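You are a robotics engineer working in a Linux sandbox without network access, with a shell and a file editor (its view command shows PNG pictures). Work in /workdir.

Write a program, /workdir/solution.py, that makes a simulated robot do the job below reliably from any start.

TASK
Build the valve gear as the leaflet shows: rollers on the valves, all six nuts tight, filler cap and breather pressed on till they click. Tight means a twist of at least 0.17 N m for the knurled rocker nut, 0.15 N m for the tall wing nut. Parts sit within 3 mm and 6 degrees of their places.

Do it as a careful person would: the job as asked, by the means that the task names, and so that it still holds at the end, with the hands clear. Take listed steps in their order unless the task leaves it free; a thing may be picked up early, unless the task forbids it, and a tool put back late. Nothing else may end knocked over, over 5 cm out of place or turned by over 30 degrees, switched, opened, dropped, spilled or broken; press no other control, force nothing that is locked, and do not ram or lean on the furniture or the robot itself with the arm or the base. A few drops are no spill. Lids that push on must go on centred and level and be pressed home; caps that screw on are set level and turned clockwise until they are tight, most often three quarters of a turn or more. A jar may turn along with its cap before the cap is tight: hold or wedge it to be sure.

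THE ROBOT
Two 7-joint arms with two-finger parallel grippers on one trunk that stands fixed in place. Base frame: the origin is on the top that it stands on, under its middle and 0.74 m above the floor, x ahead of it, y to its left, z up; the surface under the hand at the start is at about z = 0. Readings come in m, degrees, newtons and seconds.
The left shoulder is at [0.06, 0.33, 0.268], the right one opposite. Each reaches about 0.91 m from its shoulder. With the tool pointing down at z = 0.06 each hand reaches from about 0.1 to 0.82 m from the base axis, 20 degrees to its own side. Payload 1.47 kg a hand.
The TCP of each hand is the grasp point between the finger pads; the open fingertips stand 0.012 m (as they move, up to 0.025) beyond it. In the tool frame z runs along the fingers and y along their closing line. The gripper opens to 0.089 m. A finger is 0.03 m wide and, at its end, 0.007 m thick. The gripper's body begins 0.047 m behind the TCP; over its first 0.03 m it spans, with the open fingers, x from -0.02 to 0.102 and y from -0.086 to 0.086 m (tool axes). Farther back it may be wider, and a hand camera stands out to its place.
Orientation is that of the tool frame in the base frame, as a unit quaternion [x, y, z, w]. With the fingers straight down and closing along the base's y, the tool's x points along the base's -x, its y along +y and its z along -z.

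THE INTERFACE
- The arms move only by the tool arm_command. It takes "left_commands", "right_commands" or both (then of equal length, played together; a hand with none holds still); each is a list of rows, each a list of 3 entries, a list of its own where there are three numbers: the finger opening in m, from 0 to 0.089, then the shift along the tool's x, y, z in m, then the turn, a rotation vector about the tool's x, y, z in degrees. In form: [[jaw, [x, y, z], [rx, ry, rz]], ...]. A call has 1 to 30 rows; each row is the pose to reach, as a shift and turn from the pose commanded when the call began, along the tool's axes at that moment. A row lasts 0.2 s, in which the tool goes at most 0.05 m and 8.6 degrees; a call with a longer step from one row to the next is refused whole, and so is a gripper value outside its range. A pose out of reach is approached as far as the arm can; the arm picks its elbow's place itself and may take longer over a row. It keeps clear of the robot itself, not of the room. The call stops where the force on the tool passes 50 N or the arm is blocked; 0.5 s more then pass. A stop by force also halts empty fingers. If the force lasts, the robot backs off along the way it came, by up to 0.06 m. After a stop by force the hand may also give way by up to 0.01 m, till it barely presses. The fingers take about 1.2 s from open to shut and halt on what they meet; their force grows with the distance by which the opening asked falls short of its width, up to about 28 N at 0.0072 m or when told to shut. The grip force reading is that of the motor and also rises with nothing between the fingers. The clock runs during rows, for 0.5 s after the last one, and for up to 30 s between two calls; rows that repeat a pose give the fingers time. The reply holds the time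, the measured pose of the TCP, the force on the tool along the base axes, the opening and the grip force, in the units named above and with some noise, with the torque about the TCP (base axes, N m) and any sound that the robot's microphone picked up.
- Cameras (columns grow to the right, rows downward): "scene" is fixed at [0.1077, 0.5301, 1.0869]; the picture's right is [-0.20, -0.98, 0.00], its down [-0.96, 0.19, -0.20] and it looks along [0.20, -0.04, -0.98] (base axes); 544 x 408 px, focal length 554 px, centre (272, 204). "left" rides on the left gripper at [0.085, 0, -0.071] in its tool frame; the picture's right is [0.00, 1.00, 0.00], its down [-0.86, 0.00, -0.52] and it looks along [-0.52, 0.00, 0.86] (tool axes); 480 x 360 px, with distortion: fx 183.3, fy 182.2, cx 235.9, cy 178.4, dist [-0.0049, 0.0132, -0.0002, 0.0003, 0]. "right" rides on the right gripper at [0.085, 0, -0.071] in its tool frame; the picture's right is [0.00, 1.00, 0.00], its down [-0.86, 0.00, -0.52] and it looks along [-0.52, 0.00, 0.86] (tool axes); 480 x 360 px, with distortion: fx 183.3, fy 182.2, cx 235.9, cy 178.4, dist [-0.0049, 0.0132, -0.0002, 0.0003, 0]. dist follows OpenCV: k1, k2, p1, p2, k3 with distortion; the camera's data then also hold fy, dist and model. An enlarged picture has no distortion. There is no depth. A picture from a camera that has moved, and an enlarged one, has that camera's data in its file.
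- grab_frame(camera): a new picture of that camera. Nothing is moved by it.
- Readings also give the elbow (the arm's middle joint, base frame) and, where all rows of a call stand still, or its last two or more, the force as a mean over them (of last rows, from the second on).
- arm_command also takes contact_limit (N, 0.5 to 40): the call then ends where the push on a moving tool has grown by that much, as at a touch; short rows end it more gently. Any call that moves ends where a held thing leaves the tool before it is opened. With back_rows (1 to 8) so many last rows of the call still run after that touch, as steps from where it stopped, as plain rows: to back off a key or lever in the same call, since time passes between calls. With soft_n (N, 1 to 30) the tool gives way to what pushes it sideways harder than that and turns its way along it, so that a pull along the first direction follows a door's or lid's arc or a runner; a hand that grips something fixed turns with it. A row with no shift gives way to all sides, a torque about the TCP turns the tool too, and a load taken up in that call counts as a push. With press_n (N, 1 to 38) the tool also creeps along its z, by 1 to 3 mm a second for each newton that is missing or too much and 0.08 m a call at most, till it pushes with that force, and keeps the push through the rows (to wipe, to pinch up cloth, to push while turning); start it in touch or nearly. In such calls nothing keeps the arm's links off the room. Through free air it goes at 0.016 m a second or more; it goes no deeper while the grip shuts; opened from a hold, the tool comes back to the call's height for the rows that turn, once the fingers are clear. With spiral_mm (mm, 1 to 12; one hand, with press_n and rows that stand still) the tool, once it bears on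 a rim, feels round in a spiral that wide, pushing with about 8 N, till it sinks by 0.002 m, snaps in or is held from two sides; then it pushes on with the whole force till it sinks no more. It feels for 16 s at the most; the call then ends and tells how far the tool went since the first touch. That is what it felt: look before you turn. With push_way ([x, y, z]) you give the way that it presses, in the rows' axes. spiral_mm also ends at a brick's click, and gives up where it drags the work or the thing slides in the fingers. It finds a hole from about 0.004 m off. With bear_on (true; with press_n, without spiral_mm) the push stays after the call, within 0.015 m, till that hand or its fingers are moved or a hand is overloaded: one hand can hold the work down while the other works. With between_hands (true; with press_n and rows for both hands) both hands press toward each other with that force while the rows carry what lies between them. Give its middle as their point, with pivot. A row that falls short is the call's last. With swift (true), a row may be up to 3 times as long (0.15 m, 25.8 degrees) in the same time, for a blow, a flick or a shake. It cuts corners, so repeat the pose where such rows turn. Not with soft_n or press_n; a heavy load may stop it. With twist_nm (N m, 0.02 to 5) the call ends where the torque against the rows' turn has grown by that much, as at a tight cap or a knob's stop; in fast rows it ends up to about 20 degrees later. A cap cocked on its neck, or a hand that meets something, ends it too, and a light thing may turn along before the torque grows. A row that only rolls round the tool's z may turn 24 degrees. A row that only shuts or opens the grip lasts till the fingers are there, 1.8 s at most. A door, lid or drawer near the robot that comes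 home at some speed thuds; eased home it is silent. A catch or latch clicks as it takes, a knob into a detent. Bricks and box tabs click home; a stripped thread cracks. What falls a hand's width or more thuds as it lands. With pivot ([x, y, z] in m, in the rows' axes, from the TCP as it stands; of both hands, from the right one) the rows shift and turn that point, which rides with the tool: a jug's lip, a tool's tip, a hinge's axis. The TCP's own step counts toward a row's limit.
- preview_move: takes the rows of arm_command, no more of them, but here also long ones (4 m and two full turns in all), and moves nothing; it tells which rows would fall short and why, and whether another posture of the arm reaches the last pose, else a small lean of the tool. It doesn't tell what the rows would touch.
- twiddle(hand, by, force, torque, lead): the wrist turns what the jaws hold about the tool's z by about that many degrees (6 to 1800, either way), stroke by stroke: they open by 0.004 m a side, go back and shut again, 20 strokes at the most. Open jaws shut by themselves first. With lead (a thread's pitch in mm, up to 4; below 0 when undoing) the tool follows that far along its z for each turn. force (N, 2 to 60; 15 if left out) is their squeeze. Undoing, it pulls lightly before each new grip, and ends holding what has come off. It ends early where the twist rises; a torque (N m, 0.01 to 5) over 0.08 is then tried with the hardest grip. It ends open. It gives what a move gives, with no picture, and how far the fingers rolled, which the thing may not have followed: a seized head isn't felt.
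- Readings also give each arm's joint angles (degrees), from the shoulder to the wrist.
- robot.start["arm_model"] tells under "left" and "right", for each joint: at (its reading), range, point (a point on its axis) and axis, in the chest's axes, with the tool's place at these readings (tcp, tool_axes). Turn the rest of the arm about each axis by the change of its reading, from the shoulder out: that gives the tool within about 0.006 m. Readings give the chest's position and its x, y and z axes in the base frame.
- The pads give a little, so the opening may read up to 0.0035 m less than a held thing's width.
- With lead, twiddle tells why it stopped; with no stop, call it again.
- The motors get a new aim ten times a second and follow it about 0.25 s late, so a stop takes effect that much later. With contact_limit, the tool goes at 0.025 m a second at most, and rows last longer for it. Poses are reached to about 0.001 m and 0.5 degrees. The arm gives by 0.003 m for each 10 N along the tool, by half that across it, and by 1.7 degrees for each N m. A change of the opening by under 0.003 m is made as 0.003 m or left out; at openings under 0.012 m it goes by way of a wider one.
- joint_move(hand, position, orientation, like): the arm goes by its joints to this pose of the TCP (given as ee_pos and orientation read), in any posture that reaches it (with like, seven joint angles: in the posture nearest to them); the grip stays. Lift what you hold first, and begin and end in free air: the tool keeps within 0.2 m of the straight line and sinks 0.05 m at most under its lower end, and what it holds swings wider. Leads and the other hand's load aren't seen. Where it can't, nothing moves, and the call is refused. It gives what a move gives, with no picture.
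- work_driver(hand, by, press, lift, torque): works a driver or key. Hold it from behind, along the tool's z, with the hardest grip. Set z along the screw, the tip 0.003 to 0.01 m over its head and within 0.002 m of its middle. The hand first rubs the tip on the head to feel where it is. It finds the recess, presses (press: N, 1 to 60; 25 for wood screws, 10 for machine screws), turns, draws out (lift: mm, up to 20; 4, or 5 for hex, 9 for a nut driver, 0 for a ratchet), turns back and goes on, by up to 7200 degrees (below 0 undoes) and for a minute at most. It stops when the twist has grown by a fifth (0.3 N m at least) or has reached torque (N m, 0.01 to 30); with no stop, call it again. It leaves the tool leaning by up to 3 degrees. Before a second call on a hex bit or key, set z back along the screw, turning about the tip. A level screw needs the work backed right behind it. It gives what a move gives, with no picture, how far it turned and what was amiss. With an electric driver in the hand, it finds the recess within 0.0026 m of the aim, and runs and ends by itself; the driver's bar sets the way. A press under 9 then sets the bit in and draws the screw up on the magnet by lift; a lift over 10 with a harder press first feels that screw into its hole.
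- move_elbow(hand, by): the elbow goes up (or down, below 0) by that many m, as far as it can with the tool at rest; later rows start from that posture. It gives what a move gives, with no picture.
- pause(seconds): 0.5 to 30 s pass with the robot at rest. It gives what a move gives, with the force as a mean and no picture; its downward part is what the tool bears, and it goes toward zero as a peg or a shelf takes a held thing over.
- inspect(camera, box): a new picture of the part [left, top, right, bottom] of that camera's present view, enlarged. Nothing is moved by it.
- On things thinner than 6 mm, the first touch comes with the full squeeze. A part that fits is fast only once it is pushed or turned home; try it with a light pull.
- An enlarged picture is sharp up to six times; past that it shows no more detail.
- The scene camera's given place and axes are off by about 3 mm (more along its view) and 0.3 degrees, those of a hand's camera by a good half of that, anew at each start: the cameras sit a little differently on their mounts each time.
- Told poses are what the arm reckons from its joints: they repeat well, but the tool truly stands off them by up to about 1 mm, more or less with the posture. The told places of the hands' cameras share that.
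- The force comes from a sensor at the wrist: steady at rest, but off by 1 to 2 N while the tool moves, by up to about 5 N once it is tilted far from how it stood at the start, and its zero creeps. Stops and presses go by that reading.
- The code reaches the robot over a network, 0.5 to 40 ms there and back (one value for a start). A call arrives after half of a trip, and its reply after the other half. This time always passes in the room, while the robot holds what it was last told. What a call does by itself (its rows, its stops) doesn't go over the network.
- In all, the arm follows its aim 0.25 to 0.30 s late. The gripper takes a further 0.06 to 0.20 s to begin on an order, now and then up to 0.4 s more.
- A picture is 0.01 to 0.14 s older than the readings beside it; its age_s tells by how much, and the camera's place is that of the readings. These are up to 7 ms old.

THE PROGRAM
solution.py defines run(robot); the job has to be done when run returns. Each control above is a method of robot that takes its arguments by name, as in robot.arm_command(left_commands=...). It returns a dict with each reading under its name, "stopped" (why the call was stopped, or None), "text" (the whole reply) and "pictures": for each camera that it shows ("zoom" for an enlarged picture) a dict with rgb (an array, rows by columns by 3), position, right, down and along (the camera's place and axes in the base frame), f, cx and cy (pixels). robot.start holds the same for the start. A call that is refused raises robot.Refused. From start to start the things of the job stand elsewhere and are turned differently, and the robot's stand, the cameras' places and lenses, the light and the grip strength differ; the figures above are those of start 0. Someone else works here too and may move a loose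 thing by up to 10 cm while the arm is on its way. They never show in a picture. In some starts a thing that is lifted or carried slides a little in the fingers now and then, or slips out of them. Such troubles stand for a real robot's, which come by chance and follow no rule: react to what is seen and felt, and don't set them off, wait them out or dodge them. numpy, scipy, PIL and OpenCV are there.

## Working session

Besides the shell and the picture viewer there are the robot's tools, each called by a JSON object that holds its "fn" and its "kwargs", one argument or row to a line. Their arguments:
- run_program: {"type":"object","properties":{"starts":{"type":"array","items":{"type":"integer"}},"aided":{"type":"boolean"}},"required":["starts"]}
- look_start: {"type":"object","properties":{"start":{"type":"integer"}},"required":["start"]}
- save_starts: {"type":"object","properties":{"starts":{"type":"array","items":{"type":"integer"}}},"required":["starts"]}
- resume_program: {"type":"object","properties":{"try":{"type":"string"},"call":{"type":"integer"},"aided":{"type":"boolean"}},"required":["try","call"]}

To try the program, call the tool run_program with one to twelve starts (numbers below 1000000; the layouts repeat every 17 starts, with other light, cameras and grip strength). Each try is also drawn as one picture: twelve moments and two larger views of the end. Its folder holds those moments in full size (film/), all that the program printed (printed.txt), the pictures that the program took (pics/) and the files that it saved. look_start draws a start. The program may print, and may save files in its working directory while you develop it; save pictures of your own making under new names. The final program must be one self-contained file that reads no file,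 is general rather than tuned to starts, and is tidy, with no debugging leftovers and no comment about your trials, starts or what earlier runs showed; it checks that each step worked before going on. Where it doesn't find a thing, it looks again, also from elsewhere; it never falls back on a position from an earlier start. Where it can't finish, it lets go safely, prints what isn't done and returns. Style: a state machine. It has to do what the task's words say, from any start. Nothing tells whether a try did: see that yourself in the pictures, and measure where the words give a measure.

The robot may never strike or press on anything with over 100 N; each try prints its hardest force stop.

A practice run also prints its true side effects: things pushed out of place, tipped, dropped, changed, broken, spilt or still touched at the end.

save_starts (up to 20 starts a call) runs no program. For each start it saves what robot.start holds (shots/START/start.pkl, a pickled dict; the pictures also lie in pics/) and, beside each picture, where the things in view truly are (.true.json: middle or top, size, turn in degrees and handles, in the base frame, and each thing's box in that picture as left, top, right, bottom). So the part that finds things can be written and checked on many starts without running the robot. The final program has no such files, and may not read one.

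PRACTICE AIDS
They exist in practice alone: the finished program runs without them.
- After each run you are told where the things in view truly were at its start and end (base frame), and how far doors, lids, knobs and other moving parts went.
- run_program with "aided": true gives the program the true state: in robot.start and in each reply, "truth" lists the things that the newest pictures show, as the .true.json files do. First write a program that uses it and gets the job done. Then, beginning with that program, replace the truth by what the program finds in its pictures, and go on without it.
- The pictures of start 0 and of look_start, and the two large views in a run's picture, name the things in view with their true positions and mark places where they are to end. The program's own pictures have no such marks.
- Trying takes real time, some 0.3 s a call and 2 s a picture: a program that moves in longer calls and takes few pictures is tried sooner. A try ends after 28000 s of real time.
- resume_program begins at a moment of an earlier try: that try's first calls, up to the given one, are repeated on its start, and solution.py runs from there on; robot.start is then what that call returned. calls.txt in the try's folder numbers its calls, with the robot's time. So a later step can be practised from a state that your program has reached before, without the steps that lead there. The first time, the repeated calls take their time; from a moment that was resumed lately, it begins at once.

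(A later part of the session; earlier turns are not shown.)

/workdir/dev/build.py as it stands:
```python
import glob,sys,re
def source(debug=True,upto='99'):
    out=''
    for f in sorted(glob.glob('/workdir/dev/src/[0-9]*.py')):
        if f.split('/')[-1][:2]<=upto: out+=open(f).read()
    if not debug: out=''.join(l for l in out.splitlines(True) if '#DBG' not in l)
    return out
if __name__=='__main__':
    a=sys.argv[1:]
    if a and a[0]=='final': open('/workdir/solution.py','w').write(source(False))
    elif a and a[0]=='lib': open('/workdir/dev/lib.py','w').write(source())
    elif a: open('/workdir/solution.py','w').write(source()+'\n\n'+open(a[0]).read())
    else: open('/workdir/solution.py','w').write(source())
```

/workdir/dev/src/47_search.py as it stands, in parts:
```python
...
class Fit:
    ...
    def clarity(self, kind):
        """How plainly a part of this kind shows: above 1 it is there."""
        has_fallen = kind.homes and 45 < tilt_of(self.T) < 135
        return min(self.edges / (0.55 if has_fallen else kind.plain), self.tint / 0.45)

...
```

```bash
cd /workdir; cat dev/src/70_job.py
```

```text
# ---------------------------------------------------------------- the job

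class State(Enum):
    GET_READY = auto()
    SEARCH = auto()
    IDENTIFY = auto()
    CHOOSE = auto()
    MEASURE = auto()
    PLAN = auto()
    PICK = auto()
    LAY_DOWN = auto()
    FIT = auto()
    FASTEN = auto()
    CHECK = auto()
    RECOVER = auto()
    FINISH = auto()


PATIENCE = 20  # how many setbacks one part may take


class Job:
    """The state machine: each state is a method that does its step, checks it and names the next state."""

    def __init__(self, robot):
        self.bench = Bench([Chain(robot.start, side).foot for side in ("left", "right")])
        self.arm, self.idle_arm = Arm(robot, "left", self.bench), Arm(robot, "right", self.bench)
        self.steps = [(kind, seat) for kind in LEAFLET_ORDER for seat in kind.seats]
        self.part = self.stance = self.origin = self.lost_at = None
        self.to_seat, self.surveys = True, []
        self.searches = self.setbacks = self.retries = 0  # since a part was last found, fitted, picked

    @property
    def kind(self):
        return self.steps[0][0]

    @property
    def seat(self):
        return self.bench.station @ self.steps[0][1]

    def run(self, state=State.GET_READY):
        while state:
            say(f"{self.arm.reply['t']:.0f} cpu{_time.process_time():.0f} {state.name} {len(self.steps)} {self.part.kind.name if self.part else ''}")  #DBG
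            checkpoint(self, state)  #DBG
            try:
                state = getattr(self, state.name.lower())()
            except Trouble as trouble:
                say('TROUBLE', state.name, trouble)  #DBG
                self.setbacks += 1
                state = None if state is State.FINISH else State.RECOVER if self.setbacks < PATIENCE else State.FINISH
        if self.steps:
            left = Counter(kind.name for kind, _ in self.steps)
            print("Not done:", ", ".join(f"{name} ({count})" for name, count in left.items()))

    # -- finding the station and the parts

    def get_ready(self):
        arm, bench = self.arm, self.bench
        self.idle_arm.travel(shift(0.25, -0.6, 0.36) @ tool_down(150))
        for x, y in ((0.36, 0.3), (0.36, 0.05), (0.36, 0.52), (0.44, 0.2)):
            arm.travel(shift(x, y, 0.42) @ tool_down(180, 20))
            wide = arm.picture()
            station = find_station(wide)
            if station is not None:
                bench.station, bench.leaflet = station, find_leaflet(wide, station)
                say('leaflet', show(bench.leaflet))  #DBG
                break
        else:
            raise Trouble("the head is not in sight")
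        bench.parts = [Part(kind, bench.station @ home) for kind in LEAFLET_ORDER for home in kind.homes]
        self.spot(wide, [COVERS, GASKETS])
        views = []
        for yaw in (180, 90, 0, 270):
            views.append(arm.look(corners(HEAD, bench.station), 0.27, 0.0, views[-1:], yaw, at=HEAD))
        bench.station, arm.mount = calibrate(views, bench.station)
        say('calibrated', show(bench.station), (arm.mount[:3, 3] / MM).round(1))  #DBG
        for part, home in zip(bench.parts, (home for kind in LEAFLET_ORDER for home in kind.homes)):
            part.T = bench.station @ home
        return State.SEARCH

    def search(self):
        """Looks the bench over, each time from other places; after the first time, only till nothing is missing."""
        arm, bench, earlier = self.arm, self.bench, list(self.surveys)
        grid = carry(bench.station, box_of_shifts((320, 400, 0), 20) + 0.012 * Z)
        grid = grid[bench.covers(grid) & (grid[:, 0] > -0.02) & (HEAD.solids.at(bench.station).distance(grid) > 0)]
        close = np.linalg.norm(grid[:, None] - grid, axis=2) < 0.13
        urge = np.ones(len(grid))
        if self.lost_at is not None:
            urge += 20 * np.exp(-0.5 * (np.linalg.norm(grid - self.lost_at, axis=1) / 0.07) ** 2)
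        self.searches, self.setbacks = self.searches + 1, self.setbacks + 1
        if self.searches > 1:
            bench.mirages = []
        while (close @ urge).max() > 2.5 and (not earlier or bench.missing()):
            i = np.argmax((close @ urge) * (1 - 0.5 * np.linalg.norm(grid - arm.T[:3, 3], axis=1)))
            targets = grid[close[i] & (urge > 0)]
            urge[close[i]] = np.maximum(0, urge[close[i]] - 0.35)
            try:
                picture = arm.look(np.vstack([targets, grid[i]]), 0.33, 0.06, earlier[-12:], opening=0.03)
            except Trouble:
                urge[close[i]] = 0
                continue
            self.surveys.append(picture)
            self.spot(picture, self.sought())
            seen = np.ones(len(grid), bool)
            for offset in (0.03 * X, -0.03 * X, 0.03 * Y, -0.03 * Y):
                seen &= picture.inside(picture.project(grid + offset)) & ~picture.hand.hide(grid + offset, picture.eye)
            fixed = bench.solids(*bench.loose())
            urge[seen & ~fixed.hide(grid + 0.015 * Z, picture.eye)] = 0
        if self.searches > 1:
            for kind, home in ((kind, home) for kind in bench.missing() for home in kind.homes):
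                bench.note(Part(kind, bench.station @ home, 0.7))
        self.lost_at = None
        return State.IDENTIFY

    def sought(self, *also):
        """The kinds that an unknown thing may be: those that are missing, and small ones that may have been moved."""
        return [kind for kind in LEAFLET_ORDER if kind in (*also, *self.bench.missing())
                or kind.is_small and not kind.homes and self.bench.loose(kind)]

    def spot(self, picture, kinds):
        """Notes the parts that a picture just taken shows, enlarging each small thing to tell what it is."""
        bench, tried, more = self.bench, [], True
        while more:
            more = False
            for pixel, length, choice in list(sightings(picture, bench, kinds)):
                point = picture.on_level(pixel, 0.01)
                if (not choice or not bench.covers(point[None])[0]
                        or any(span(pixel, at) < 4 and set(choice) <= set(others) for at, others in tried)):
                    continue
                tried.append((pixel, choice))
                view = self.arm.picture(point[None], length / 2 * MM + 0.02) if choice[0].is_small else picture
                part = recognised([view], choice, point, length, bench, bench.solids(*bench.unsure()))
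                more |= bench.note(part) and part.is_sure

    def identify(self):
        """While a part is missing, takes a close look at the things that may be it."""
        bench = self.bench
        say('known:', *(f'{p.kind.name[-5:]} {(p.centre / MM).round().astype(int).tolist()} {p.clarity:.2f};' for p in bench.loose() if not p.kind.homes))  #DBG
        doubtful = [part for part in bench.loose() if not part.is_sure or not part.measured and not part.stands
                    and (bench.surplus(part.kind) > 0 or self.searches > 2)]
        if bench.missing() and doubtful:
            self.examine(min(doubtful, key=lambda part: abs(part.clarity - 1) - 0.3 * (part.kind in bench.missing())))
            return State.IDENTIFY
        bench.parts = [part for part in bench.parts if part.is_sure]
        if bench.missing() and self.searches < 2:
            return State.SEARCH
        if not bench.loose(self.kind):
            raise Trouble(f"no {self.kind.name} is in sight")
        self.searches = 0
        return State.CHOOSE

    def choose(self):
        if not self.steps or self.setbacks >= PATIENCE:
            return State.FINISH
        parts = self.bench.loose(self.kind)
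        if not parts:
            return State.SEARCH
        self.part = min(parts, key=lambda part: (span(part.centre, self.seat[:3, 3]) > 0.06,
                                                 part.setbacks - part.measured - part.clarity))
        self.to_seat = True
        return State.MEASURE

    def measure(self):
        """Finds the exact pose of the chosen part, and of the parts beside it."""
        kind = self.part.kind
        for part in [self.part] + self.bench.neighbours(self.part, 0.03):
            if not part.measured and (part is self.part or not part.stands):
                self.examine(part)
            if self.part not in self.bench.loose(kind):
                return State.CHOOSE
        return State.PLAN

    def examine(self, part):
        """Fits a part to close pictures from several sides. It may turn out to be another kind, or not to be there."""
        arm, bench, kind, shape = self.arm, self.bench, part.kind, part.shape
        others, pictures = bench.solids(part, *bench.unsure()), []

        def look():
            pictures.append(arm.look(corners(part.shape, part.T), 0.17 + 1.2 * shape.reach,
                                     0.015 if part.is_sure else 0.03, pictures, at=part, opening=0.04))

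        look()
        look()
        fit = standing_fit(pictures, part, others) if part.stands else full_fit(pictures, kind, part.centre, bench, others)
        say('  examined', kind.name, [p.name for p in pictures], fit, 'from', show(part.T))  #DBG
        found = Part(kind, tidied(kind, fit.T), fit.clarity(kind))
        if found.clarity < 1.2 and kind.is_small:
            other = recognised(pictures, [k for k in self.sought(kind) if k.is_small], part.centre, 50, bench, others)
            found = max(found, other, key=lambda guess: guess.clarity)
        bench.forget(part)
        is_known = any(span(found.centre, other.centre) < 0.01 for other in bench.parts if other.is_sure)
        is_possible = found.stands or not found.kind.is_small or bench.can_lie(found)
        if not is_possible: say('  impossible', found.kind.name, show(found.T), found.clarity)  #DBG
        if is_known or not found.is_sure or not is_possible:
            self.lost_at = part.centre if part.is_sure else self.lost_at
            return
        bench.mirages.pop()
        bench.parts.append(part)
        part.kind, part.T, part.clarity, part.measured = found.kind, found.T, found.clarity, True
        if tilt_of(part.T) > 2:
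            look()
            fit = polished(pictures, part.shape, [part.T], bench, others)
            part.T = tidied(part.kind, fit.T)
            say('  third view', pictures[-1].name, fit)  #DBG
        part.T = shift(z=max(0.0, -carry(part.T, part.shape.cloud)[:, 2].min())) @ part.T

    # -- taking a part

    def plan(self):
        """Chooses a grasp: straight to the seat if one serves, else by way of a free spot, else a neighbour first."""
        arm, bench, part = self.arm, self.bench, self.part
        if self.to_seat and sits(part.kind, part.T, self.seat) and (part.is_fast or not part.kind.fastening):
            return self.next_step()
        beside = [other for other in bench.neighbours(part, 0.03) if other.measured]
        on_top = [other for other in beside if lies_on(other, part)]
        if not on_top:
            self.stance = at_part(arm, part, self.seat if self.to_seat else None)
            if self.stance:
                self.to_seat = self.stance.to_seat
                say('  plan', 'seat' if self.to_seat else 'move', show(self.stance.T), 'G', show(self.stance.G), 'w', self.stance.width, 'open', self.stance.opening, round(self.stance.cost, 1))  #DBG
                return State.PICK
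        part.setbacks, part.measured = part.setbacks + 1, False
        if not beside or part.setbacks > 3:
            raise Trouble(f"no grasp reaches the {part.kind.name}")
        self.part, self.to_seat = (on_top or beside)[0], False
        return State.MEASURE

    def pick(self):
        arm, bench, part, grasp = self.arm, self.bench, self.part, self.stance
        bench.failed_tools.append(grasp.T)
        is_on_stud = self.to_seat and part.kind.torque and span(part.T[:2, 3], self.seat[:2, 3]) < 0.003
        then = seat_path(part.kind, grasp.T)[1:] if is_on_stud else [grasp.T]
        arm.travel(shift(z=0.03) @ lifted(grasp.T, 0.015), then, grasp.opening)
        picture, others = arm.picture(corners(part.shape, part.T), 0.015), bench.solids(part)
        start = slide([picture], part.shape, part.T, box_of_shifts((2, 2, 0), 1), 0.8, others)
        fit = Fit.of([picture], part.shape, start, stiffness((1.5, 1.5, 0.3, 0.1, 0.1, 1.5)), others, prior=part.T)
        say('  pre-grasp', picture.name, fit, ((fit.T[:3, 3] - part.T[:3, 3]) / MM).round(1))  #DBG
        part.measured = False
        if fit.edges < part.kind.plain - 0.1:
            bench.failed_tools.pop()
            raise Trouble(f"the {part.kind.name} is no longer where it was")
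        tool, part.T = fit.T @ inverse(part.T) @ grasp.T, fit.T
        arm.go(shift(z=0.012) @ lifted(tool, 0.015))
        if not arm.feel(lifted(tool, 0.015), 5, 0.004):
            arm.feel(tool, 5, 0.003)
        if arm.off(tool) > 0.003:
            raise Trouble(f"the fingers were stopped {arm.off(tool):.3f} m short of the {part.kind.name}")
        arm.jaw(0.0)
        say('  gripped', arm.width, arm.force, ((arm.T[:3, 3] - tool[:3, 3]) / MM).round(1))  #DBG
        if not grasp.width - 0.005 < arm.width < grasp.width + (0.003 if self.to_seat else 0.007):
            raise Trouble(f"the fingers did not close on the {part.kind.name}")
        hold = inverse(arm.T) @ tool @ inverse(grasp.G)
        hold[1, 3] = inverse(grasp.G)[1, 3]
        arm.load, arm.hold, arm.held_width = part, hold, grasp.width
        self.origin, self.retries = part.T, 0
        if is_on_stud:
            return State.FASTEN
        if arm.feel(shift(z=0.03) @ arm.aim, 12, 0.004):
            raise Trouble(f"the {part.kind.name} did not come up")
        bench.failed_tools.pop()
        arm.go(shift(z=0.025) @ arm.aim)
        self.measure_hold()
        return State.FIT if self.to_seat else State.LAY_DOWN

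    def measure_hold(self, margin=0.015):
        """Finds how the part sits in the fingers, which it may have slid in; gives the picture."""
        arm, part = self.arm, self.arm.load
        shape, others = part.shape, self.bench.solids(part)
        if arm.width < arm.held_width - 0.0055:
            raise Trouble(f"the {part.kind.name} has slipped")
        picture = arm.picture(corners(shape, part.T), margin)
        fit = Fit.of([picture], shape, part.T, stiffness((0.6, 0.2, 0.3, 0.2, 0.2, 0.5), arm.T), others)
        poses = [about_centre(shape, part.T, arm.T[:3, 1] * a) for a in (0, -6, 6, -14, 14, -25, 25, -40, 40)]
        poses = best_shifts([picture], shape, poses, box_of_shifts((12, 0, 12), 1.5, arm.T), 1.2, others, 2)
        slid = best_of([Fit.of([picture], shape, T, stiffness((4, 0.4, 4, 1, 8, 2), arm.T), others) for T in poses]
                       + [Fit.of([picture], shape, part.T, stiffness((3, 1, 3, 3, 6, 3), arm.T), others,
                                 tolerances=(4, 4, 3, 3, 2, 2, 1.5, 1, 0.7, 0.5))])
        say('  true', true_of(picture, part))  #DBG
        say('  hold', picture.name, *(f'{f} {((inverse(arm.T) @ f.T - arm.hold)[:3, 3] / MM).round(1)} {spin_of(inverse(arm.T) @ f.T @ inverse(arm.hold)).round(1)}' for f in (fit, slid)))  #DBG
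        if slid.merit > fit.merit + (0 if fit.edges < min(part.kind.plain, slid.edges - 0.18) else 70):
            self.to_seat &= part.stands or span(spin_of(slid.T @ inverse(fit.T))) < 12
            fit = slid
        if fit.edges < part.kind.plain - 0.2:
            raise Trouble(f"the {part.kind.name} does not show in the fingers")
        arm.hold, part.T = inverse(arm.T) @ fit.T, fit.T
        return picture

    def let_go(self, opening, rise=0.05):
        self.arm.load = None
        self.arm.jaw(opening)
        self.arm.go(shift(z=rise) @ self.arm.aim, step=0.015)

    def lay_down(self):
        """Lays the part on a free spot, to take it better from there."""
        arm, part, found = self.arm, self.arm.load, at_rest(self.arm)
        if not found:
            raise Trouble(f"there is no place to lay the {part.kind.name}")
        self.bench.failed_tools.append(found.T)
        arm.travel(shift(z=0.04) @ found.T, [found.T])
        arm.feel(shift(z=-0.002) @ found.T, 3, 0.003)
        say('  laid', show(part.T), arm.force)  #DBG
        self.bench.failed_tools.pop()
        part.T, part.moves = self.bench.levelled(part.shape, part.T), part.moves + 1
        self.setbacks += 1
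        self.let_go(found.opening)
        return State.CHOOSE

    # -- fitting a part

    def fit(self):
        """Lines the part up over its seat by sight and lowers it until it bears."""
        arm, bench, part, kind = self.arm, self.bench, self.part, self.kind
        self.stance = at_seat(arm, kind, self.seat, inverse(arm.hold), arm.held_width, Relief(bench.solids(part)), 3 * MM)
        if not self.stance:
            return State.LAY_DOWN
        path = seat_path(kind, self.stance.T)
        arm.travel(path[0], path[1:])
        seat, arm.sounds = self.seat, ""
        for attempt in range(2):
            seat = self.line_up(seat)
            target = shift(z=kind.fall or -0.002) @ seat @ inverse(arm.hold)
            arm.feel(target, 6)
            height = part.T[2, 3] - seat[2, 3]
            say(f'  lowered {attempt} to {height / MM:.1f}', arm.force, arm.reply['left_torque'], arm.reply['stopped'])  #DBG
            wanted = kind.entry - 0.002 if kind.fastening else kind.fall + 0.002
            wiggle = np.linspace(0.5, 2.5, 25) * np.sin(np.linspace(0, 6 * np.pi, 25))
            for options in ({"spiral_mm": 3}, {"turns": wiggle}):
                if height > wanted and not kind.fall and not (kind.is_round and "turns" in options):
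                    arm.push(6, **options)
                    height = part.T[2, 3] - seat[2, 3]
                    say(f'  {list(options)[0]} to {height / MM:.1f}', arm.reply['stopped'], arm.force)  #DBG
            if height < wanted:
                return State.FASTEN
            arm.go(shift(z=kind.entry + 0.006 - height) @ arm.aim, step=0.01)
        raise Trouble(f"the {kind.name} does not go home")

    def line_up(self, seat):
        """Brings the part just above its seat, measuring both in one picture; gives the seat as seen from there."""
        arm, bench, part, kind = self.arm, self.bench, self.part, self.kind
        over = shift(z=kind.entry + 0.005)
        for _ in range(4):
            seat = nearest_likeness(kind, seat, part.T)
            tool = over @ seat @ inverse(arm.hold)
            arm.go(pose((*tool[:2, 3], max(tool[2, 3], arm.T[2, 3])), tool[:3, :3]), step=0.02)
            if arm.off(tool) > 0.003 and arm.feel(tool, 4, 0.004):
                arm.go(shift(z=0.01) @ arm.aim)
            picture = self.measure_hold(0.04)
            if not self.to_seat:
                raise Trouble(f"the {kind.name} has turned in the fingers")
            head = Fit.of([picture], HEAD, bench.station, stiffness((1.5, 1.5, 0.5, 0.15, 0.15, 0.2)), bench.solids(HEAD))
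            seat = nearest_likeness(kind, head.T @ self.steps[0][1], part.T)
            error = np.abs(corners(part.shape, over @ seat) - corners(part.shape, part.T))[:, :2].max()
            say('  head', head, ((head.T - bench.station)[:3, 3] / MM).round(1), f'error {error / MM:.1f}')  #DBG
            if error < 0.003:
                arm.go(over @ seat @ inverse(arm.hold))
                return seat
        raise Trouble(f"the {kind.name} cannot be lined up")

    def fasten(self):
        if self.kind.fastening:
            getattr(self, self.kind.fastening)()
        else:
            self.let_go(self.stance.opening)
        return State.CHECK

    def twiddle(self):
        """Runs a knurled nut down its stud till it is tight."""
        arm, part = self.arm, self.part
        arm.load = None
        for _ in range(6):
            reply = arm.call("twiddle", hand=arm.side, by=1800, lead=NUT_PITCH / MM, torque=self.kind.torque + 0.05)
            say('  twiddle', show(arm.T), f'{((arm.T @ arm.hold)[2, 3] - self.seat[2, 3]) / MM:.1f}', reply.get('fingers rolled'), reply['stopped'], arm.sounds)  #DBG
            part.T, part.is_fast = arm.T @ arm.hold, "torque asked for" in (reply["stopped"] or "")
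            if part.is_fast:
                break
        self.let_go(max(self.stance.opening, arm.width))
        if not part.is_fast:
            raise Trouble(f"the {part.kind.name} does not get tight")

    def strokes(self):
        """Screws a wing nut down by half turns, taking the fingers off and back in between, till it is tight."""
        arm, part, axis = self.arm, self.part, self.arm.aim
        arm.load = None
        for _ in range(30):
            gone = wrap(spin_of(inverse(axis) @ arm.aim)[2] - 90) + 90
            if gone > 150:
                axis, gone = shift(z=-WING_PITCH / 2) @ axis, gone - 180
                arm.jaw(0.02)
                arm.rows([(0.02, (0, 0, -0.02), (0, 0, -19.9 * k)) for k in range(10)])
                arm.go(axis @ turn(Z, gone))
                arm.jaw(0.0)
            if arm.width < 0.003:
                break
            turns = np.linspace(0, min(180 - gone, 179.5), 10)[1:]
            reply = arm.rows([(0.0, (0, 0, WING_PITCH * a / 360), (0, 0, a)) for a in turns], twist_nm=0.1)
            say('  stroke', show(arm.T), f'{((arm.T @ arm.hold)[2, 3] - self.seat[2, 3]) / MM:.1f}', arm.force, arm.torque, (reply['stopped'] or '')[:60])  #DBG
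            part.is_fast = bool(reply["stopped"]) and self.nip_up()
            part.T = arm.T @ arm.hold
            if part.is_fast:
                break
        self.let_go(0.02)
        if not part.is_fast:
            raise Trouble(f"the {part.kind.name} does not get tight")

    def nip_up(self):
        """Turns on in small steps; tells whether the twist at rest has passed that of a tight nut."""
        arm = self.arm
        for _ in range(10):
            arm.rows([(0.0, (0, 0, 0), (0, 0, min(k, 3))) for k in range(1, 7)])
            twist = arm.torque[2] + np.cross(arm.T[:3, 3] - self.seat[:3, 3], arm.force)[2]
            say('   nip', show(arm.T), arm.force, arm.torque, f'{twist:.3f}', arm.reply['stopped'], arm.sounds)  #DBG
            if arm.torque[2] > self.kind.torque + 0.06:
                return True
        return False

    def press(self):
        """Presses the part on till it clicks: in the fingers and, if that does not do, with their shut tips."""
        arm, part = self.arm, self.part
        part.is_fast = self.clicks(15, 20, 25)
        part.T = pose((*part.T[:2, 3], self.seat[2, 3]), part.T[:3, :3])
        self.let_go(self.stance.opening, 0.04)
        if part.is_fast:
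            return
        tips = pose(carry(part.T, (0, 0, part.shape.cloud[:, 2].max() + fingertip(0.0))), arm.aim[:3, :3])
        arm.jaw(0.0)
        arm.go(shift(z=0.016) @ tips)
        arm.feel(shift(z=-0.004) @ tips, 4)
        part.is_fast = arm.T[2, 3] < tips[2, 3] + 0.007 and self.clicks(25, 31, 37)
        arm.go(shift(z=0.04) @ arm.aim, step=0.015)
        if not part.is_fast:
            raise Trouble(f"the {part.kind.name} does not click")

    def clicks(self, *forces):
        """Presses down ever harder, till the click is heard; tells whether it was."""
        for force in forces:
            if "snap" not in self.arm.sounds:
                self.arm.push(force)
                say('  press', force, f'{(self.part.T[2, 3] - self.seat[2, 3]) / MM:.1f} {self.arm.T[2, 3] / MM:.1f}', self.arm.force, self.arm.sounds)  #DBG
        return "snap" in self.arm.sounds

    def check(self):
        """Looks whether the part, now let go, sits in its place; if that is not plain, also from other sides."""
        arm, part, kind = self.arm, self.part, self.kind
        seat, others = nearest_likeness(kind, self.seat, part.T), self.bench.solids(part)
        if kind is WING_NUTS:
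            seat = seat @ turn(Z, yaw_of(part.T) - yaw_of(seat))
        part.T, pictures = seat, [arm.picture(corners(part.shape, seat), 0.02)]
        while True:
            slack = (1.5, 1.5, 1, 1, 1, 4) if len(pictures) == 1 else (3, 3, 3, 3, 3, 6)
            fit = Fit.of(pictures, part.shape, seat, stiffness(slack), others)
            say('  check', [p.name for p in pictures], fit, ((fit.T - seat)[:3, 3] / MM).round(1), true_of(pictures[-1], part))  #DBG
            if fit.edges > kind.plain - 0.05 and sits(kind, fit.T, seat):
                return self.next_step()
            if len(pictures) == 3:
                raise Trouble(f"the {kind.name} does not sit in its place")
            pictures.append(arm.look(corners(part.shape, seat), 0.17 + part.shape.reach, 0.015, pictures, at=part))

    def next_step(self):
        self.part.fitted, self.part, self.setbacks = True, None, 0
        self.steps.pop(0)
        return State.CHOOSE

    # -- when a step has failed

    def recover(self):
        """Goes on with the part if it is still in the fingers; else takes the hand away and looks for the part."""
        arm, bench, part = self.arm, self.bench, self.arm.load
        if bench.station is None:
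            return State.GET_READY
        if part:
            arm.jaw(0.0)
            say('  holding', arm.width, arm.sounds, show(arm.T))  #DBG
        if part and arm.width > 0.002:
            self.retries += 1
            if arm.T[2, 3] < 0.2 and arm.feel(shift(z=0.04) @ arm.aim, 12, 0.004):
                self.let_go(min(arm.width + 0.008, WIDEST))
                return State.CHOOSE
            is_sound = arm.width > arm.held_width - 0.0055
            return State.FIT if is_sound and self.to_seat and self.retries % 3 == 1 else State.LAY_DOWN
        arm.load = None
        if part:
            self.lose(part)
        elif self.part in bench.parts:
            self.part.setbacks += 0.5
            if self.part.setbacks > 2.5 and not self.part.stands and not self.part.is_fast:
                bench.forget(self.part)
        if arm.T[2, 3] < 0.2:
            if not part and arm.opening < 0.001 < arm.width:
                arm.jaw(min(arm.width + 0.008, WIDEST))
            arm.feel(arm.aim @ shift(z=-0.04), 10, 0.005)
        return State.IDENTIFY if part else State.CHOOSE

    def lose(self, part):
        """Notes where a part that has left the fingers is to be looked for: first where it may have dropped straight in."""
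        self.bench.parts.remove(part)
        self.bench.mirages, self.lost_at, self.part = [], part.centre * (1, 1, 0), None
        for T in (self.origin, nearest_likeness(part.kind, self.seat, part.T) if part.kind is self.kind else self.origin):
            if span(T[:2, 3], part.T[:2, 3]) < 0.04:
                self.bench.note(Part(part.kind, T, 1.0))

    def finish(self):
        """Puts down whatever is still in the fingers and takes the hand clear of the work."""
        arm = self.arm
        if arm.load:
            with suppress(Trouble):
                self.lay_down()
        if arm.load:
            with suppress(Trouble):
                arm.feel(shift(z=-arm.aim[2, 3]) @ arm.aim, 4, 0.005)
            self.let_go(min(arm.width + 0.012, WIDEST))
        arm.go(raised(arm.aim, 0.25))
        return None


def run(robot):
    Job(robot).run()
```

```bash
cd /workdir; sed -i 's/(0.55 if has_fallen/(0.6 if has_fallen/' dev/src/47_search.py; python3 dev/build.py dev/t4.py; python3 dev/lint.py; cat dev/src/45_bench.py dev/src/47_search.py
```

```text
unused globals ['restore']
unused methods ['persistent_id', 'reducer_override', 'persistent_load', 'get_ready', 'search', 'identify', 'choose', 'measure', 'plan', 'pick', 'fasten', 'twiddle', 'strokes', 'press', 'check', 'recover']
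long lines []


# ---------------------------------------------------------------- what is known to be on the bench

@dataclass(eq=False)
class Part:
    kind: Kind
    T: np.ndarray
    clarity: float = 1.5  # how plainly it last showed
    measured: bool = False
    is_fast: bool = False  # screwed tight or clicked on
    fitted: bool = False
    setbacks: int = 0
    moves: int = 0  # how often it was laid down on the way to its seat

    @property
    def shape(self):
        return self.kind.shape

    @property
    def centre(self):
        return carry(self.T, self.shape.centre)

    @property
    def is_sure(self):
        return self.clarity > 1

    @property
    def stands(self):
        """Whether it is a long part that stands on end, as in its hole or on its peg."""
        return bool(self.kind.homes) and tilt_of(self.T) < 25


class Bench:
    """The station's pose, the parts found so far and the robot's own fixed pieces."""

    def __init__(self, feet):
        self.feet, self.station, self.parts = feet, None, []
        self.leaflet = None  # its pose in the station's frame
        self.mirages = []  # places at which a close look showed nothing
        self.failed_tools = []  # tool poses at which taking a part or laying it down has failed
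        base = [drum(0, 0, 126, (0, 12), "steel"), drum(0, 0, 96, (12, 300), "steel"),
                block((-108, -40), (-30, 30), (0, 45), "steel")]
        mast = [drum(0, 0, 90, (0, 55), "steel"), block((-60, 78), (-27, 27), (55, 105), "black"),
                drum(0, 0, 45, (105, 600), "black")]
        self.robot = Shape(mast + [moved(pose(foot), solid) for foot in feet for solid in base], step=6)

    def bodies(self, *but):
        """The shapes and poses of all things but some parts or fixed shapes."""
        fixed = [(self.robot, pose())]
        if self.station is not None:
            fixed += [(shape, self.station) for shape in (HEAD, HOLDER, TRAY, RACK) if shape not in but]
            fixed += [(LEAFLET, self.station @ self.leaflet)]
        return fixed + [(part.shape, part.T) for part in self.parts if part not in but]

    def solids(self, *but):
        return sum((shape.solids.at(T) for shape, T in self.bodies(*but)), Solids.of([]))

    def loose(self, kind=None):
        return [part for part in self.parts if not part.fitted and kind in (None, part.kind)]

    def neighbours(self, part, within):
        """The loose parts that come so near to a part, the nearest first."""
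        solids = part.shape.solids.at(part.T)
        gaps = {other: solids.distance(carry(other.T, other.shape.cloud[::5])).min() for other in self.loose()}
        return sorted((other for other in gaps if other is not part and gaps[other] < within), key=gaps.get)

    def unsure(self):
        return [part for part in self.parts if not part.is_sure]

    def surplus(self, kind):
        return sum(part.kind is kind and part.is_sure for part in self.parts) - len(kind.seats)

    def missing(self):
        return [kind for kind in LEAFLET_ORDER if self.surplus(kind) < 0]

    def note(self, part):
        """Takes a part into the list, in place of less plain guesses at the same thing; tells whether it did."""
        rivals = [other for other in self.loose() if span(other.centre[:2], part.centre[:2]) < (
            0.012 if other.is_sure and part.is_sure else 0.025)]
        if (part.clarity < 0.6 or any(other.is_sure or other.clarity > part.clarity for other in rivals)
                or part.clarity < 1.4 and any(span(place[:2], part.centre[:2]) < 0.02 for place in self.mirages)):
            return False
        self.parts = [other for other in self.parts if other not in rivals] + [part]
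        return True

    def forget(self, part):
        self.parts.remove(part)
        self.mirages.append(part.centre)

    def covers(self, points):
        """Which points lie on this station's share of the bench."""
        x, y, _ = carry(inverse(self.station), points).T
        behind, along, _ = carry(inverse(self.station @ self.leaflet), points).T
        return ((np.abs(x) < 0.33) & (y > -0.33) & (y < 0.4) & ((behind < -0.002) | (np.abs(along) > 0.222))
                & (self.robot.solids.distance(points) > 0.004))

    def floor(self, point):
        """The height of the bench, or of the plate on it, under a point."""
        plates = Solids.of([HEAD.list[0], HEAD.list[2], HOLDER.list[0], *TRAY.list[:5], *RACK.list[:3]]).at(self.station)
        under = (np.abs(plates.local(point[None]))[:, 0, :2] < plates.half[:, :2]).all(1)
        return max((plates.frames[:, 2, 3] + plates.half[:, 2])[under], default=0.0)

    def levelled(self, shape, T):
        """The pose nearest to T in which the shape lies squarely on the floor under it."""
        up = max(np.vstack([T[:3, :3].T, -T[:3, :3].T]), key=lambda axis: axis[2])
        T = centred(shape, swung(up, Z) @ pose(axes=T[:3, :3]), carry(T, shape.centre))
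        return shift(z=self.floor(carry(T, shape.centre)) - carry(T, shape.cloud)[:, 2].min()) @ T

    def resting(self, shape, turned, picture, pixel):
        """The pose of a shape, turned so, whose centre a pixel shows if it lies on the floor."""
        height = carry(turned, shape.centre)[2] - carry(turned, shape.cloud)[:, 2].min()
        floor = self.floor(picture.on_level(pixel, height + 0.01))
        return centred(shape, turned, picture.on_level(pixel, height + floor * (floor < 0.03)))

    def can_lie(self, part):
        """Whether a part in this pose would be on the bench, and neither hang in the air nor be sunk in the station."""
        depth = -(STATION.solids + RACK.solids).at(self.station).distance(carry(part.T, part.shape.cloud)).min()
        fall = -Relief(self.solids(part)).rise(part.T[None], columns(part.shape.cloud), 2)[0]
        return depth < 6 * MM and fall < 5 * MM and self.covers(part.centre[None])[0]

    def obstacles(self, *but):
        return Obstacles([carry(T, shape.cloud) for shape, T in self.bodies(*but)])


class Obstacles:
    """Points on the surfaces of things, to measure gaps against."""

    def __init__(self, clouds):
        self.clouds = [(cloud, cloud.min(0), cloud.max(0)) for cloud in clouds]

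    def gap(self, solids, most=0.02):
        """The gap between the solids and the nearest thing, the bench top included, up to most."""
        extent = (np.abs(solids.frames[:, :3, :3]) * solids.half[:, None]).sum(2)
        low, high = solids.frames[:, :3, 3] - extent, solids.frames[:, :3, 3] + extent
        gap = min(most, low[:, 2].min())
        for cloud, cloud_low, cloud_high in self.clouds:
            close = ((low - most < cloud_high) & (high + most > cloud_low)).all(1)
            if close.any():
                inside = ((cloud > low[close].min(0) - most) & (cloud < high[close].max(0) + most)).all(1)
                if inside.any():
                    gap = min(gap, solids[close].distances(cloud[inside]).min())
        return gap


class Relief:
    """The bench as seen from above: the height of the highest thing on each square millimetre."""
    CORNER = np.array([-0.4, -0.7, 0])

    def __init__(self, solids):
        self.heights, self.grown = np.zeros((1800, 1300), np.float32), {}
        for hull in sorted(solids.hulls(), key=lambda hull: hull[:, 2].max()):
            pixels = np.round((hull - self.CORNER)[:, :2] / MM).astype(np.int32)
            cv2.fillConvexPoly(self.heights, cv2.convexHull(pixels), float(hull[:, 2].max()))

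    def rise(self, tools, points, leeway):
        """How far each tool pose has to rise for its points to be above all things, grown by leeway (mm)."""
        if leeway not in self.grown:
            disc = cv2.getStructuringElement(cv2.MORPH_ELLIPSE, (2 * abs(leeway) + 1,) * 2)
            self.grown[leeway] = (cv2.dilate if leeway > 0 else cv2.erode)(self.heights, disc)
        rows, rises = (pose(-self.CORNER) @ tools).astype(np.float32), [np.zeros(0)]
        for i in range(0, len(rows), 200):
            x, y, z = (rows[i:i + 200, k] @ points for k in range(3))
            rises.append((cv2.remap(self.grown[leeway], x / MM, y / MM, cv2.INTER_NEAREST) - z).max(1))
        return np.concatenate(rises)


# ---------------------------------------------------------------- finding things in pictures

def sweep(picture, patches, places):
    """The likeliest poses, over some places and all headings, of patches: points that should be bright in an image."""
    guesses = []
    for yaw in range(-180, 180, 10):
        scores = 0
        for points, image in patches:
            pixels = picture.project(places[:, None] + carry(turn(Z, yaw), points))
            scores = scores + (sample(image, pixels) * picture.inside(pixels)).mean(1) / len(patches)
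        guesses.append((scores.max(), pose(places[scores.argmax()]) @ turn(Z, yaw)))
    return sorted(guesses, key=lambda guess: -guess[0])


def find_station(picture):
    """The station's pose in a wide picture, or None: first by its light and dark plates, then by their edges."""
    pattern = np.array([(x, y, 1) for x in (-0.8, 0, 0.8) for y in (-0.8, -0.3, 0.3, 0.8)])
    patches = [(carry(plate.T, pattern * plate.half), picture.tints[plate.colour])
               for plate in (HEAD.list[2], HOLDER.list[0], TRAY.list[0])]
    beside = [(x, y, 0) for x in (-0.09, 0.09) for y in np.arange(-0.3, 0.31, 0.1)]
    guesses = sweep(picture, patches + [(beside, picture.tints["green"])], box_of_shifts((240, 560, 0), 10) + (0.36, 0.2, 0))
    shifts, found = box_of_shifts((24, 24, 0), 3), []
    for _, guess in guesses[:3]:
        for T in (guess @ turn(Z, d) for d in (-4, -2, 0, 2, 4)):
            scores = merits([picture], STATION, T, shifts, 3, None)
            found.append((scores.max(), pose(shifts[scores.argmax()]) @ T))
    fit = Fit.of([picture], STATION, max(found, key=lambda f: f[0])[1], stiffness((5, 5, 1, 0.2, 0.2, 2)), None,
                 tolerances=(3, 2, 1.5, 1.5))
    say('station', fit)  #DBG
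    return fit.T if fit.edges > 0.3 and fit.tint > 0.6 else None


def find_leaflet(picture, station):
    """The pose, in the station's frame, of the middle of the leaflet's foot: where the bench's green ends."""
    def greens(T, x, ys):
        points = carry(station @ T, np.outer(ys, Y) + x * X)
        pixels = picture.project(points)
        is_seen = picture.inside(pixels) & ~picture.hand.hide(points, picture.eye)
        return (sample(picture.tints["green"], pixels[None])[0] - 0.5) * is_seen

    ys = np.arange(-0.17, 0.17, 0.005)
    T = max((shift(x * MM) @ turn(Z, yaw) for x in range(224, 260) for yaw in np.arange(-5, 5, 0.5)),
            key=lambda T: (greens(T, -0.004, ys) - greens(T, 0.004, ys)).sum())
    ys = np.arange(-0.28, 0.28, 0.002)
    green = greens(T, 0.012, ys)
    return T @ shift(y=max(ys[110:171], key=lambda y: green @ np.sign(np.abs(ys - y) - 0.218) - abs(y)))


def centred(shape, turned, centre):
    return pose(centre - turned[:3, :3] @ shape.centre, turned[:3, :3])


def headings(kind, rest):
    """A way of lying, in steps round the vertical."""
    if kind.is_round and abs(rest[2, 2]) > 0.5:
        return [rest]
    step = min(15.0, np.degrees(5 * MM / kind.shape.reach))
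    return [turn(Z, yaw) @ rest for yaw in np.arange(0, 180 if len(kind.twins) > 1 else 360, step)]


def about_centre(shape, T, vector):
    return nudge(T, np.append(np.zeros(3), np.radians(vector)), carry(T, shape.centre))


def best_shifts(pictures, shape, poses, shifts, blur, others, count):
    """The best few of the poses, each moved by the shift that suits it."""
    found = []
    for T in poses:
        scores = merits(pictures, shape, T, shifts, blur, others)
        found.append((scores.max(), pose(shifts[scores.argmax()]) @ T))
    return [T for _, T in sorted(found, key=lambda f: -f[0])[:count]]


@dataclass
class Fit:
    """A pose of a shape, with how much it explains and the shares of its edges and colour that are there."""
    T: np.ndarray
    merit: float
    edges: float
    tint: float

    @staticmethod
    def at(pictures, shape, T, others):
        edges, length, tint, area = np.sum([(*edges_found(p, shape, T, others), scores[0], area) for p in pictures
                                            for scores, area in [tint_scores(p, shape, T, STAY, others)]], 0)
        return Fit(T, merit(edges, length, tint, area), edges / max(length, 0.04), tint / max(area, 5e-5))

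    @staticmethod
    def of(pictures, shape, T, belief, others, **options):
        return Fit.at(pictures, shape, refine(pictures, shape, T, belief, others, **options), others)

    def clarity(self, kind):
        """How plainly a part of this kind shows: above 1 it is there."""
        has_fallen = kind.homes and 45 < tilt_of(self.T) < 135
        return min(self.edges / (0.6 if has_fallen else kind.plain), self.tint / 0.45)

    def __repr__(self): return f'<{show(self.T)} m{self.merit:.0f} e{self.edges:.2f} t{self.tint:.2f}>'  #DBG


def best_of(fits):
    return max(fits, key=lambda fit: fit.merit)


def rough_fit(picture, kind, pixel, reach, bench, others):
    """The best pose of a part that lies flat about where a pixel of one picture points."""
    step, shape, poses = max(2.0, reach / 7), kind.shape, []
    for rest in kind.rests:
        lying = [bench.resting(shape, turned, picture, pixel) for turned in headings(kind, rest)]
        poses += best_shifts([picture], shape, lying, box_of_shifts((reach, reach, 0), step), 0.7 * step, others, 2)
    belief = stiffness((4, 4, 1 + 0.05 * shape.reach / MM, 3, 3, 8))
    return best_of(Fit.of([picture], shape, T, belief, others, tolerances=(2, 1.5, 1, 0.8)) for T in poses)


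def full_fit(pictures, kind, centre, bench, others):
    """The best pose of a part near a point, whichever way it lies or leans, from pictures of several sides."""
    shape, fits = kind.shape, []
    for rest in kind.rests:
        poses = [centred(shape, turned, centre) for turned in headings(kind, rest)]
        poses = best_shifts(pictures, shape, poses, box_of_shifts((7.5, 7.5, 7.5), 2.5), 1.7, others, 3)
        if kind is ROCKERS:
            poses = [poses[0], about_centre(shape, poses[0], 180 * Z)]
        for T in poses:
            leaning = [about_centre(shape, T, spin(Z * way) @ X * lean) for lean in kind.leans for way in range(0, 360, 45)]
            fits += [Fit.of(pictures, shape, start, stiffness((5, 5, 5, 12, 12, 12)), others, tolerances=(2, 1.4, 1, 0.7))
                     for start in [T] + best_shifts(pictures, shape, leaning, box_of_shifts((3, 3, 3), 1.5), 1, others, 2)]
    return polished(pictures, shape, [fit.T for fit in sorted(fits, key=lambda fit: -fit.merit)[:3]], bench, others)


def standing_fit(pictures, part, others):
    """The best pose of a part that stands on end; where it does not show plainly, it may be turned or higher."""
    kind, belief = part.kind, stiffness((1, 1, 0.7, 0.2, 0.2, 10))
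    T = pose(part.T[:3, 3]) @ turn(Z, yaw_of(part.T))
    fits = [Fit.of(pictures, kind.shape, T, belief, others)]
    if fits[0].clarity(kind) < 1.4:
        poses = [T @ turned for turned in ALL_ROUND[:1 if kind.is_round else 12]]
        poses = best_shifts(pictures, kind.shape, poses, box_of_shifts((4.5, 4.5, 12), 1.5), 1.2, others, 2)
        fits += [Fit.of(pictures, kind.shape, T, belief, others) for T in poses]
    return best_of(fits)


def polished(pictures, shape, poses, bench, others):
    """The best close fit from some poses; lying squarely on the floor is preferred where it explains as much."""
    free = best_of(Fit.of(pictures, shape, T, stiffness((5, 5, 5, 12, 12, 12)), others,
                          tolerances=(1, 0.7, 0.5, 0.5, 0.4)) for T in poses)
    flat = Fit.of(pictures, shape, bench.levelled(shape, free.T), stiffness((2, 2, 0.5, 0.3, 0.3, 3)), others,
                  tolerances=(1, 0.6, 0.4, 0.4))
    return flat if flat.merit > 0.94 * free.merit else free


def silhouette(picture, solids, grown=0.0):
    """The polygons that some solids cover in a picture."""
    for points in solids.hulls(grown):
        points = points[(points - picture.eye) @ picture.T[:3, 2] > 0.01]
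        yield cv2.convexHull(np.clip(picture.project(points), -9000, 9000).astype(np.int32)) if len(points) else None


def unexplained(picture, bench):
    """The pixels that show neither the bench top nor anything known on it."""
    odd = 1 - picture.tints["green"]
    for shape in (RACK, TRAY, HOLDER):
        for solid, polygon in zip(shape.list, silhouette(picture, shape.solids.at(bench.station))):
            if polygon is not None:
                inside = cv2.fillConvexPoly(np.zeros(odd.shape, np.uint8), polygon, 1) > 0
                own = picture.tints["steel" if solid.colour == "cream" else solid.colour]
                odd[inside] = np.minimum(1 - picture.tints["green"], 1 - own)[inside]
    known = sum((part.shape.solids.at(part.T) for part in bench.parts if part.is_sure),
                bench.robot.solids + (LEAFLET.solids.at(bench.leaflet) + HEAD.solids).at(bench.station) + picture.hand)
    odd = (odd > 0.5).astype(np.uint8)
    for polygon in silhouette(picture, known, 2.5 * MM):
        if polygon is not None:
            cv2.fillConvexPoly(odd, polygon, 0)
    return odd


def blobs(picture, mask, thinnest):
    """The middle pixel and the diagonal (mm) of each blob in a mask that is no thinner than so many millimetres."""
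    size = 2 * int(thinnest * MM * picture.f[0] / picture.eye[2] / 2) + 1
    mask = cv2.morphologyEx(mask, cv2.MORPH_OPEN, cv2.getStructuringElement(cv2.MORPH_ELLIPSE, (size, size)))
    for contour in cv2.findContours(mask, cv2.RETR_EXTERNAL, cv2.CHAIN_APPROX_SIMPLE)[0]:
        middle, sides, _ = cv2.minAreaRect(contour)
        if picture.inside(contour[:, 0], 1).all():
            yield np.array(middle), span(sides) / picture.scale(picture.on_level(middle, 0.01)) / MM


def rings_on_plates(picture, bench):
    """Pixels at which a nut's outline shows on or beside the dark plates, where its colour does not stand out."""
    shifts, others = box_of_shifts((24, 24, 0), 1.5), bench.solids(*bench.unsure())
    for x, y in itertools.product(np.arange(-0.06, 0.22, 0.045), np.arange(-0.3, 0.32, 0.045)):
        centre = carry(bench.station, (x, y, 0))
        T = pose(centre + min(bench.floor(centre), 0.022) * Z)
        if picture.inside(picture.project(T[:3, 3]), -20):
            scores, length = edge_scores(picture, NUT, T, shifts, 1.0 * MM, None)
            top = carry(T, (0, 0, 0.015)) + shifts[scores.argmax()]
            if length > 0.04 and scores.max() > 0.4 * length and not others.hide(top[None], picture.eye)[0]:
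                yield picture.project(top - 0.0075 * Z)


def sightings(picture, bench, kinds):
    """Yields what a picture shows besides known things: a pixel, a length (mm) and the kinds that it may be."""
    odd, small = unexplained(picture, bench), [kind for kind in kinds if kind.is_small]
    places = carry(bench.station, box_of_shifts((330, 400, 0), 10))
    places = places[bench.covers(places) & picture.inside(picture.project(places))]
    for kind in (kind for kind in kinds if not kind.is_small):
        points, normals, colours, _ = kind.shape.skin
        points = points[(normals[:, 2] > 0.9) & (colours == kind.tint)]
        image = cv2.blur(odd * picture.tints[kind.tint], (5, 5))
        if len(places) and image.sum() > 100:
            score, T = sweep(picture, [(points[::len(points) // 50] + 0.005 * Z, image)], places)[0]
            if score > 0.4:
                yield picture.project(carry(T, kind.shape.centre)), 2 * kind.shape.reach / MM + 16, [kind]
    for pixel, length in blobs(picture, odd, 5):
        if 16 < length < 140:
            yield pixel, length, [kind for kind in small if length > kind.shape.reach / MM]
    if NUTS in kinds:
        for pixel in rings_on_plates(picture, bench):
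            yield pixel, 2 * NUT.reach / MM, [NUTS]


def grounded(picture, shape, fit, bench, others):
    """The fit moved along the line of sight till the shape rests on the floor: one picture tells little of distance."""
    T = bench.resting(shape, fit.T, picture, picture.project(carry(fit.T, shape.centre)))
    if -2 * MM < fit.T[2, 3] - T[2, 3] < 6 * MM:
        return fit
    return Fit.of([picture], shape, T, stiffness((4, 4, 1.5, 5, 5, 8)), others, tolerances=(1.2, 0.8, 0.6))


def recognised(pictures, kinds, point, length, bench, others):
    """The part, of one of these kinds, that explains best a thing of some length (mm) at a point."""
    pixel, fits = pictures[0].project(point), {}
    for kind in kinds:
        reach = 6 + min(20.0, abs(length / 2 - kind.shape.reach / MM))
        fits[kind] = rough_fit(pictures[0], kind, pixel, reach, bench, others)
    ranked = sorted(kinds, key=lambda kind: -fits[kind].merit)
    if len(pictures) > 1 or ranked[0].is_small and fits[ranked[0]].clarity(ranked[0]) < 1.3:
        fits = {kind: full_fit(pictures, kind, carry(fits[kind].T, kind.shape.centre), bench, others)
                for kind in ranked[:1 + 2 * len(pictures)] if fits[kind].tint > 0.25 or kind is ranked[0]}
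    if len(pictures) == 1:
        fits = {kind: grounded(pictures[0], kind.shape, fit, bench, others) for kind, fit in fits.items()}
    kind = max(fits, key=lambda kind: fits[kind].merit)
    say('   recognised', [p.name for p in pictures], round(length), kind.name, fits[kind], *(f'{k.name[-5:]}:{f.merit:.0f}' for k, f in fits.items()))  #DBG
    return Part(kind, tidied(kind, fits[kind].T), fits[kind].clarity(kind))
```

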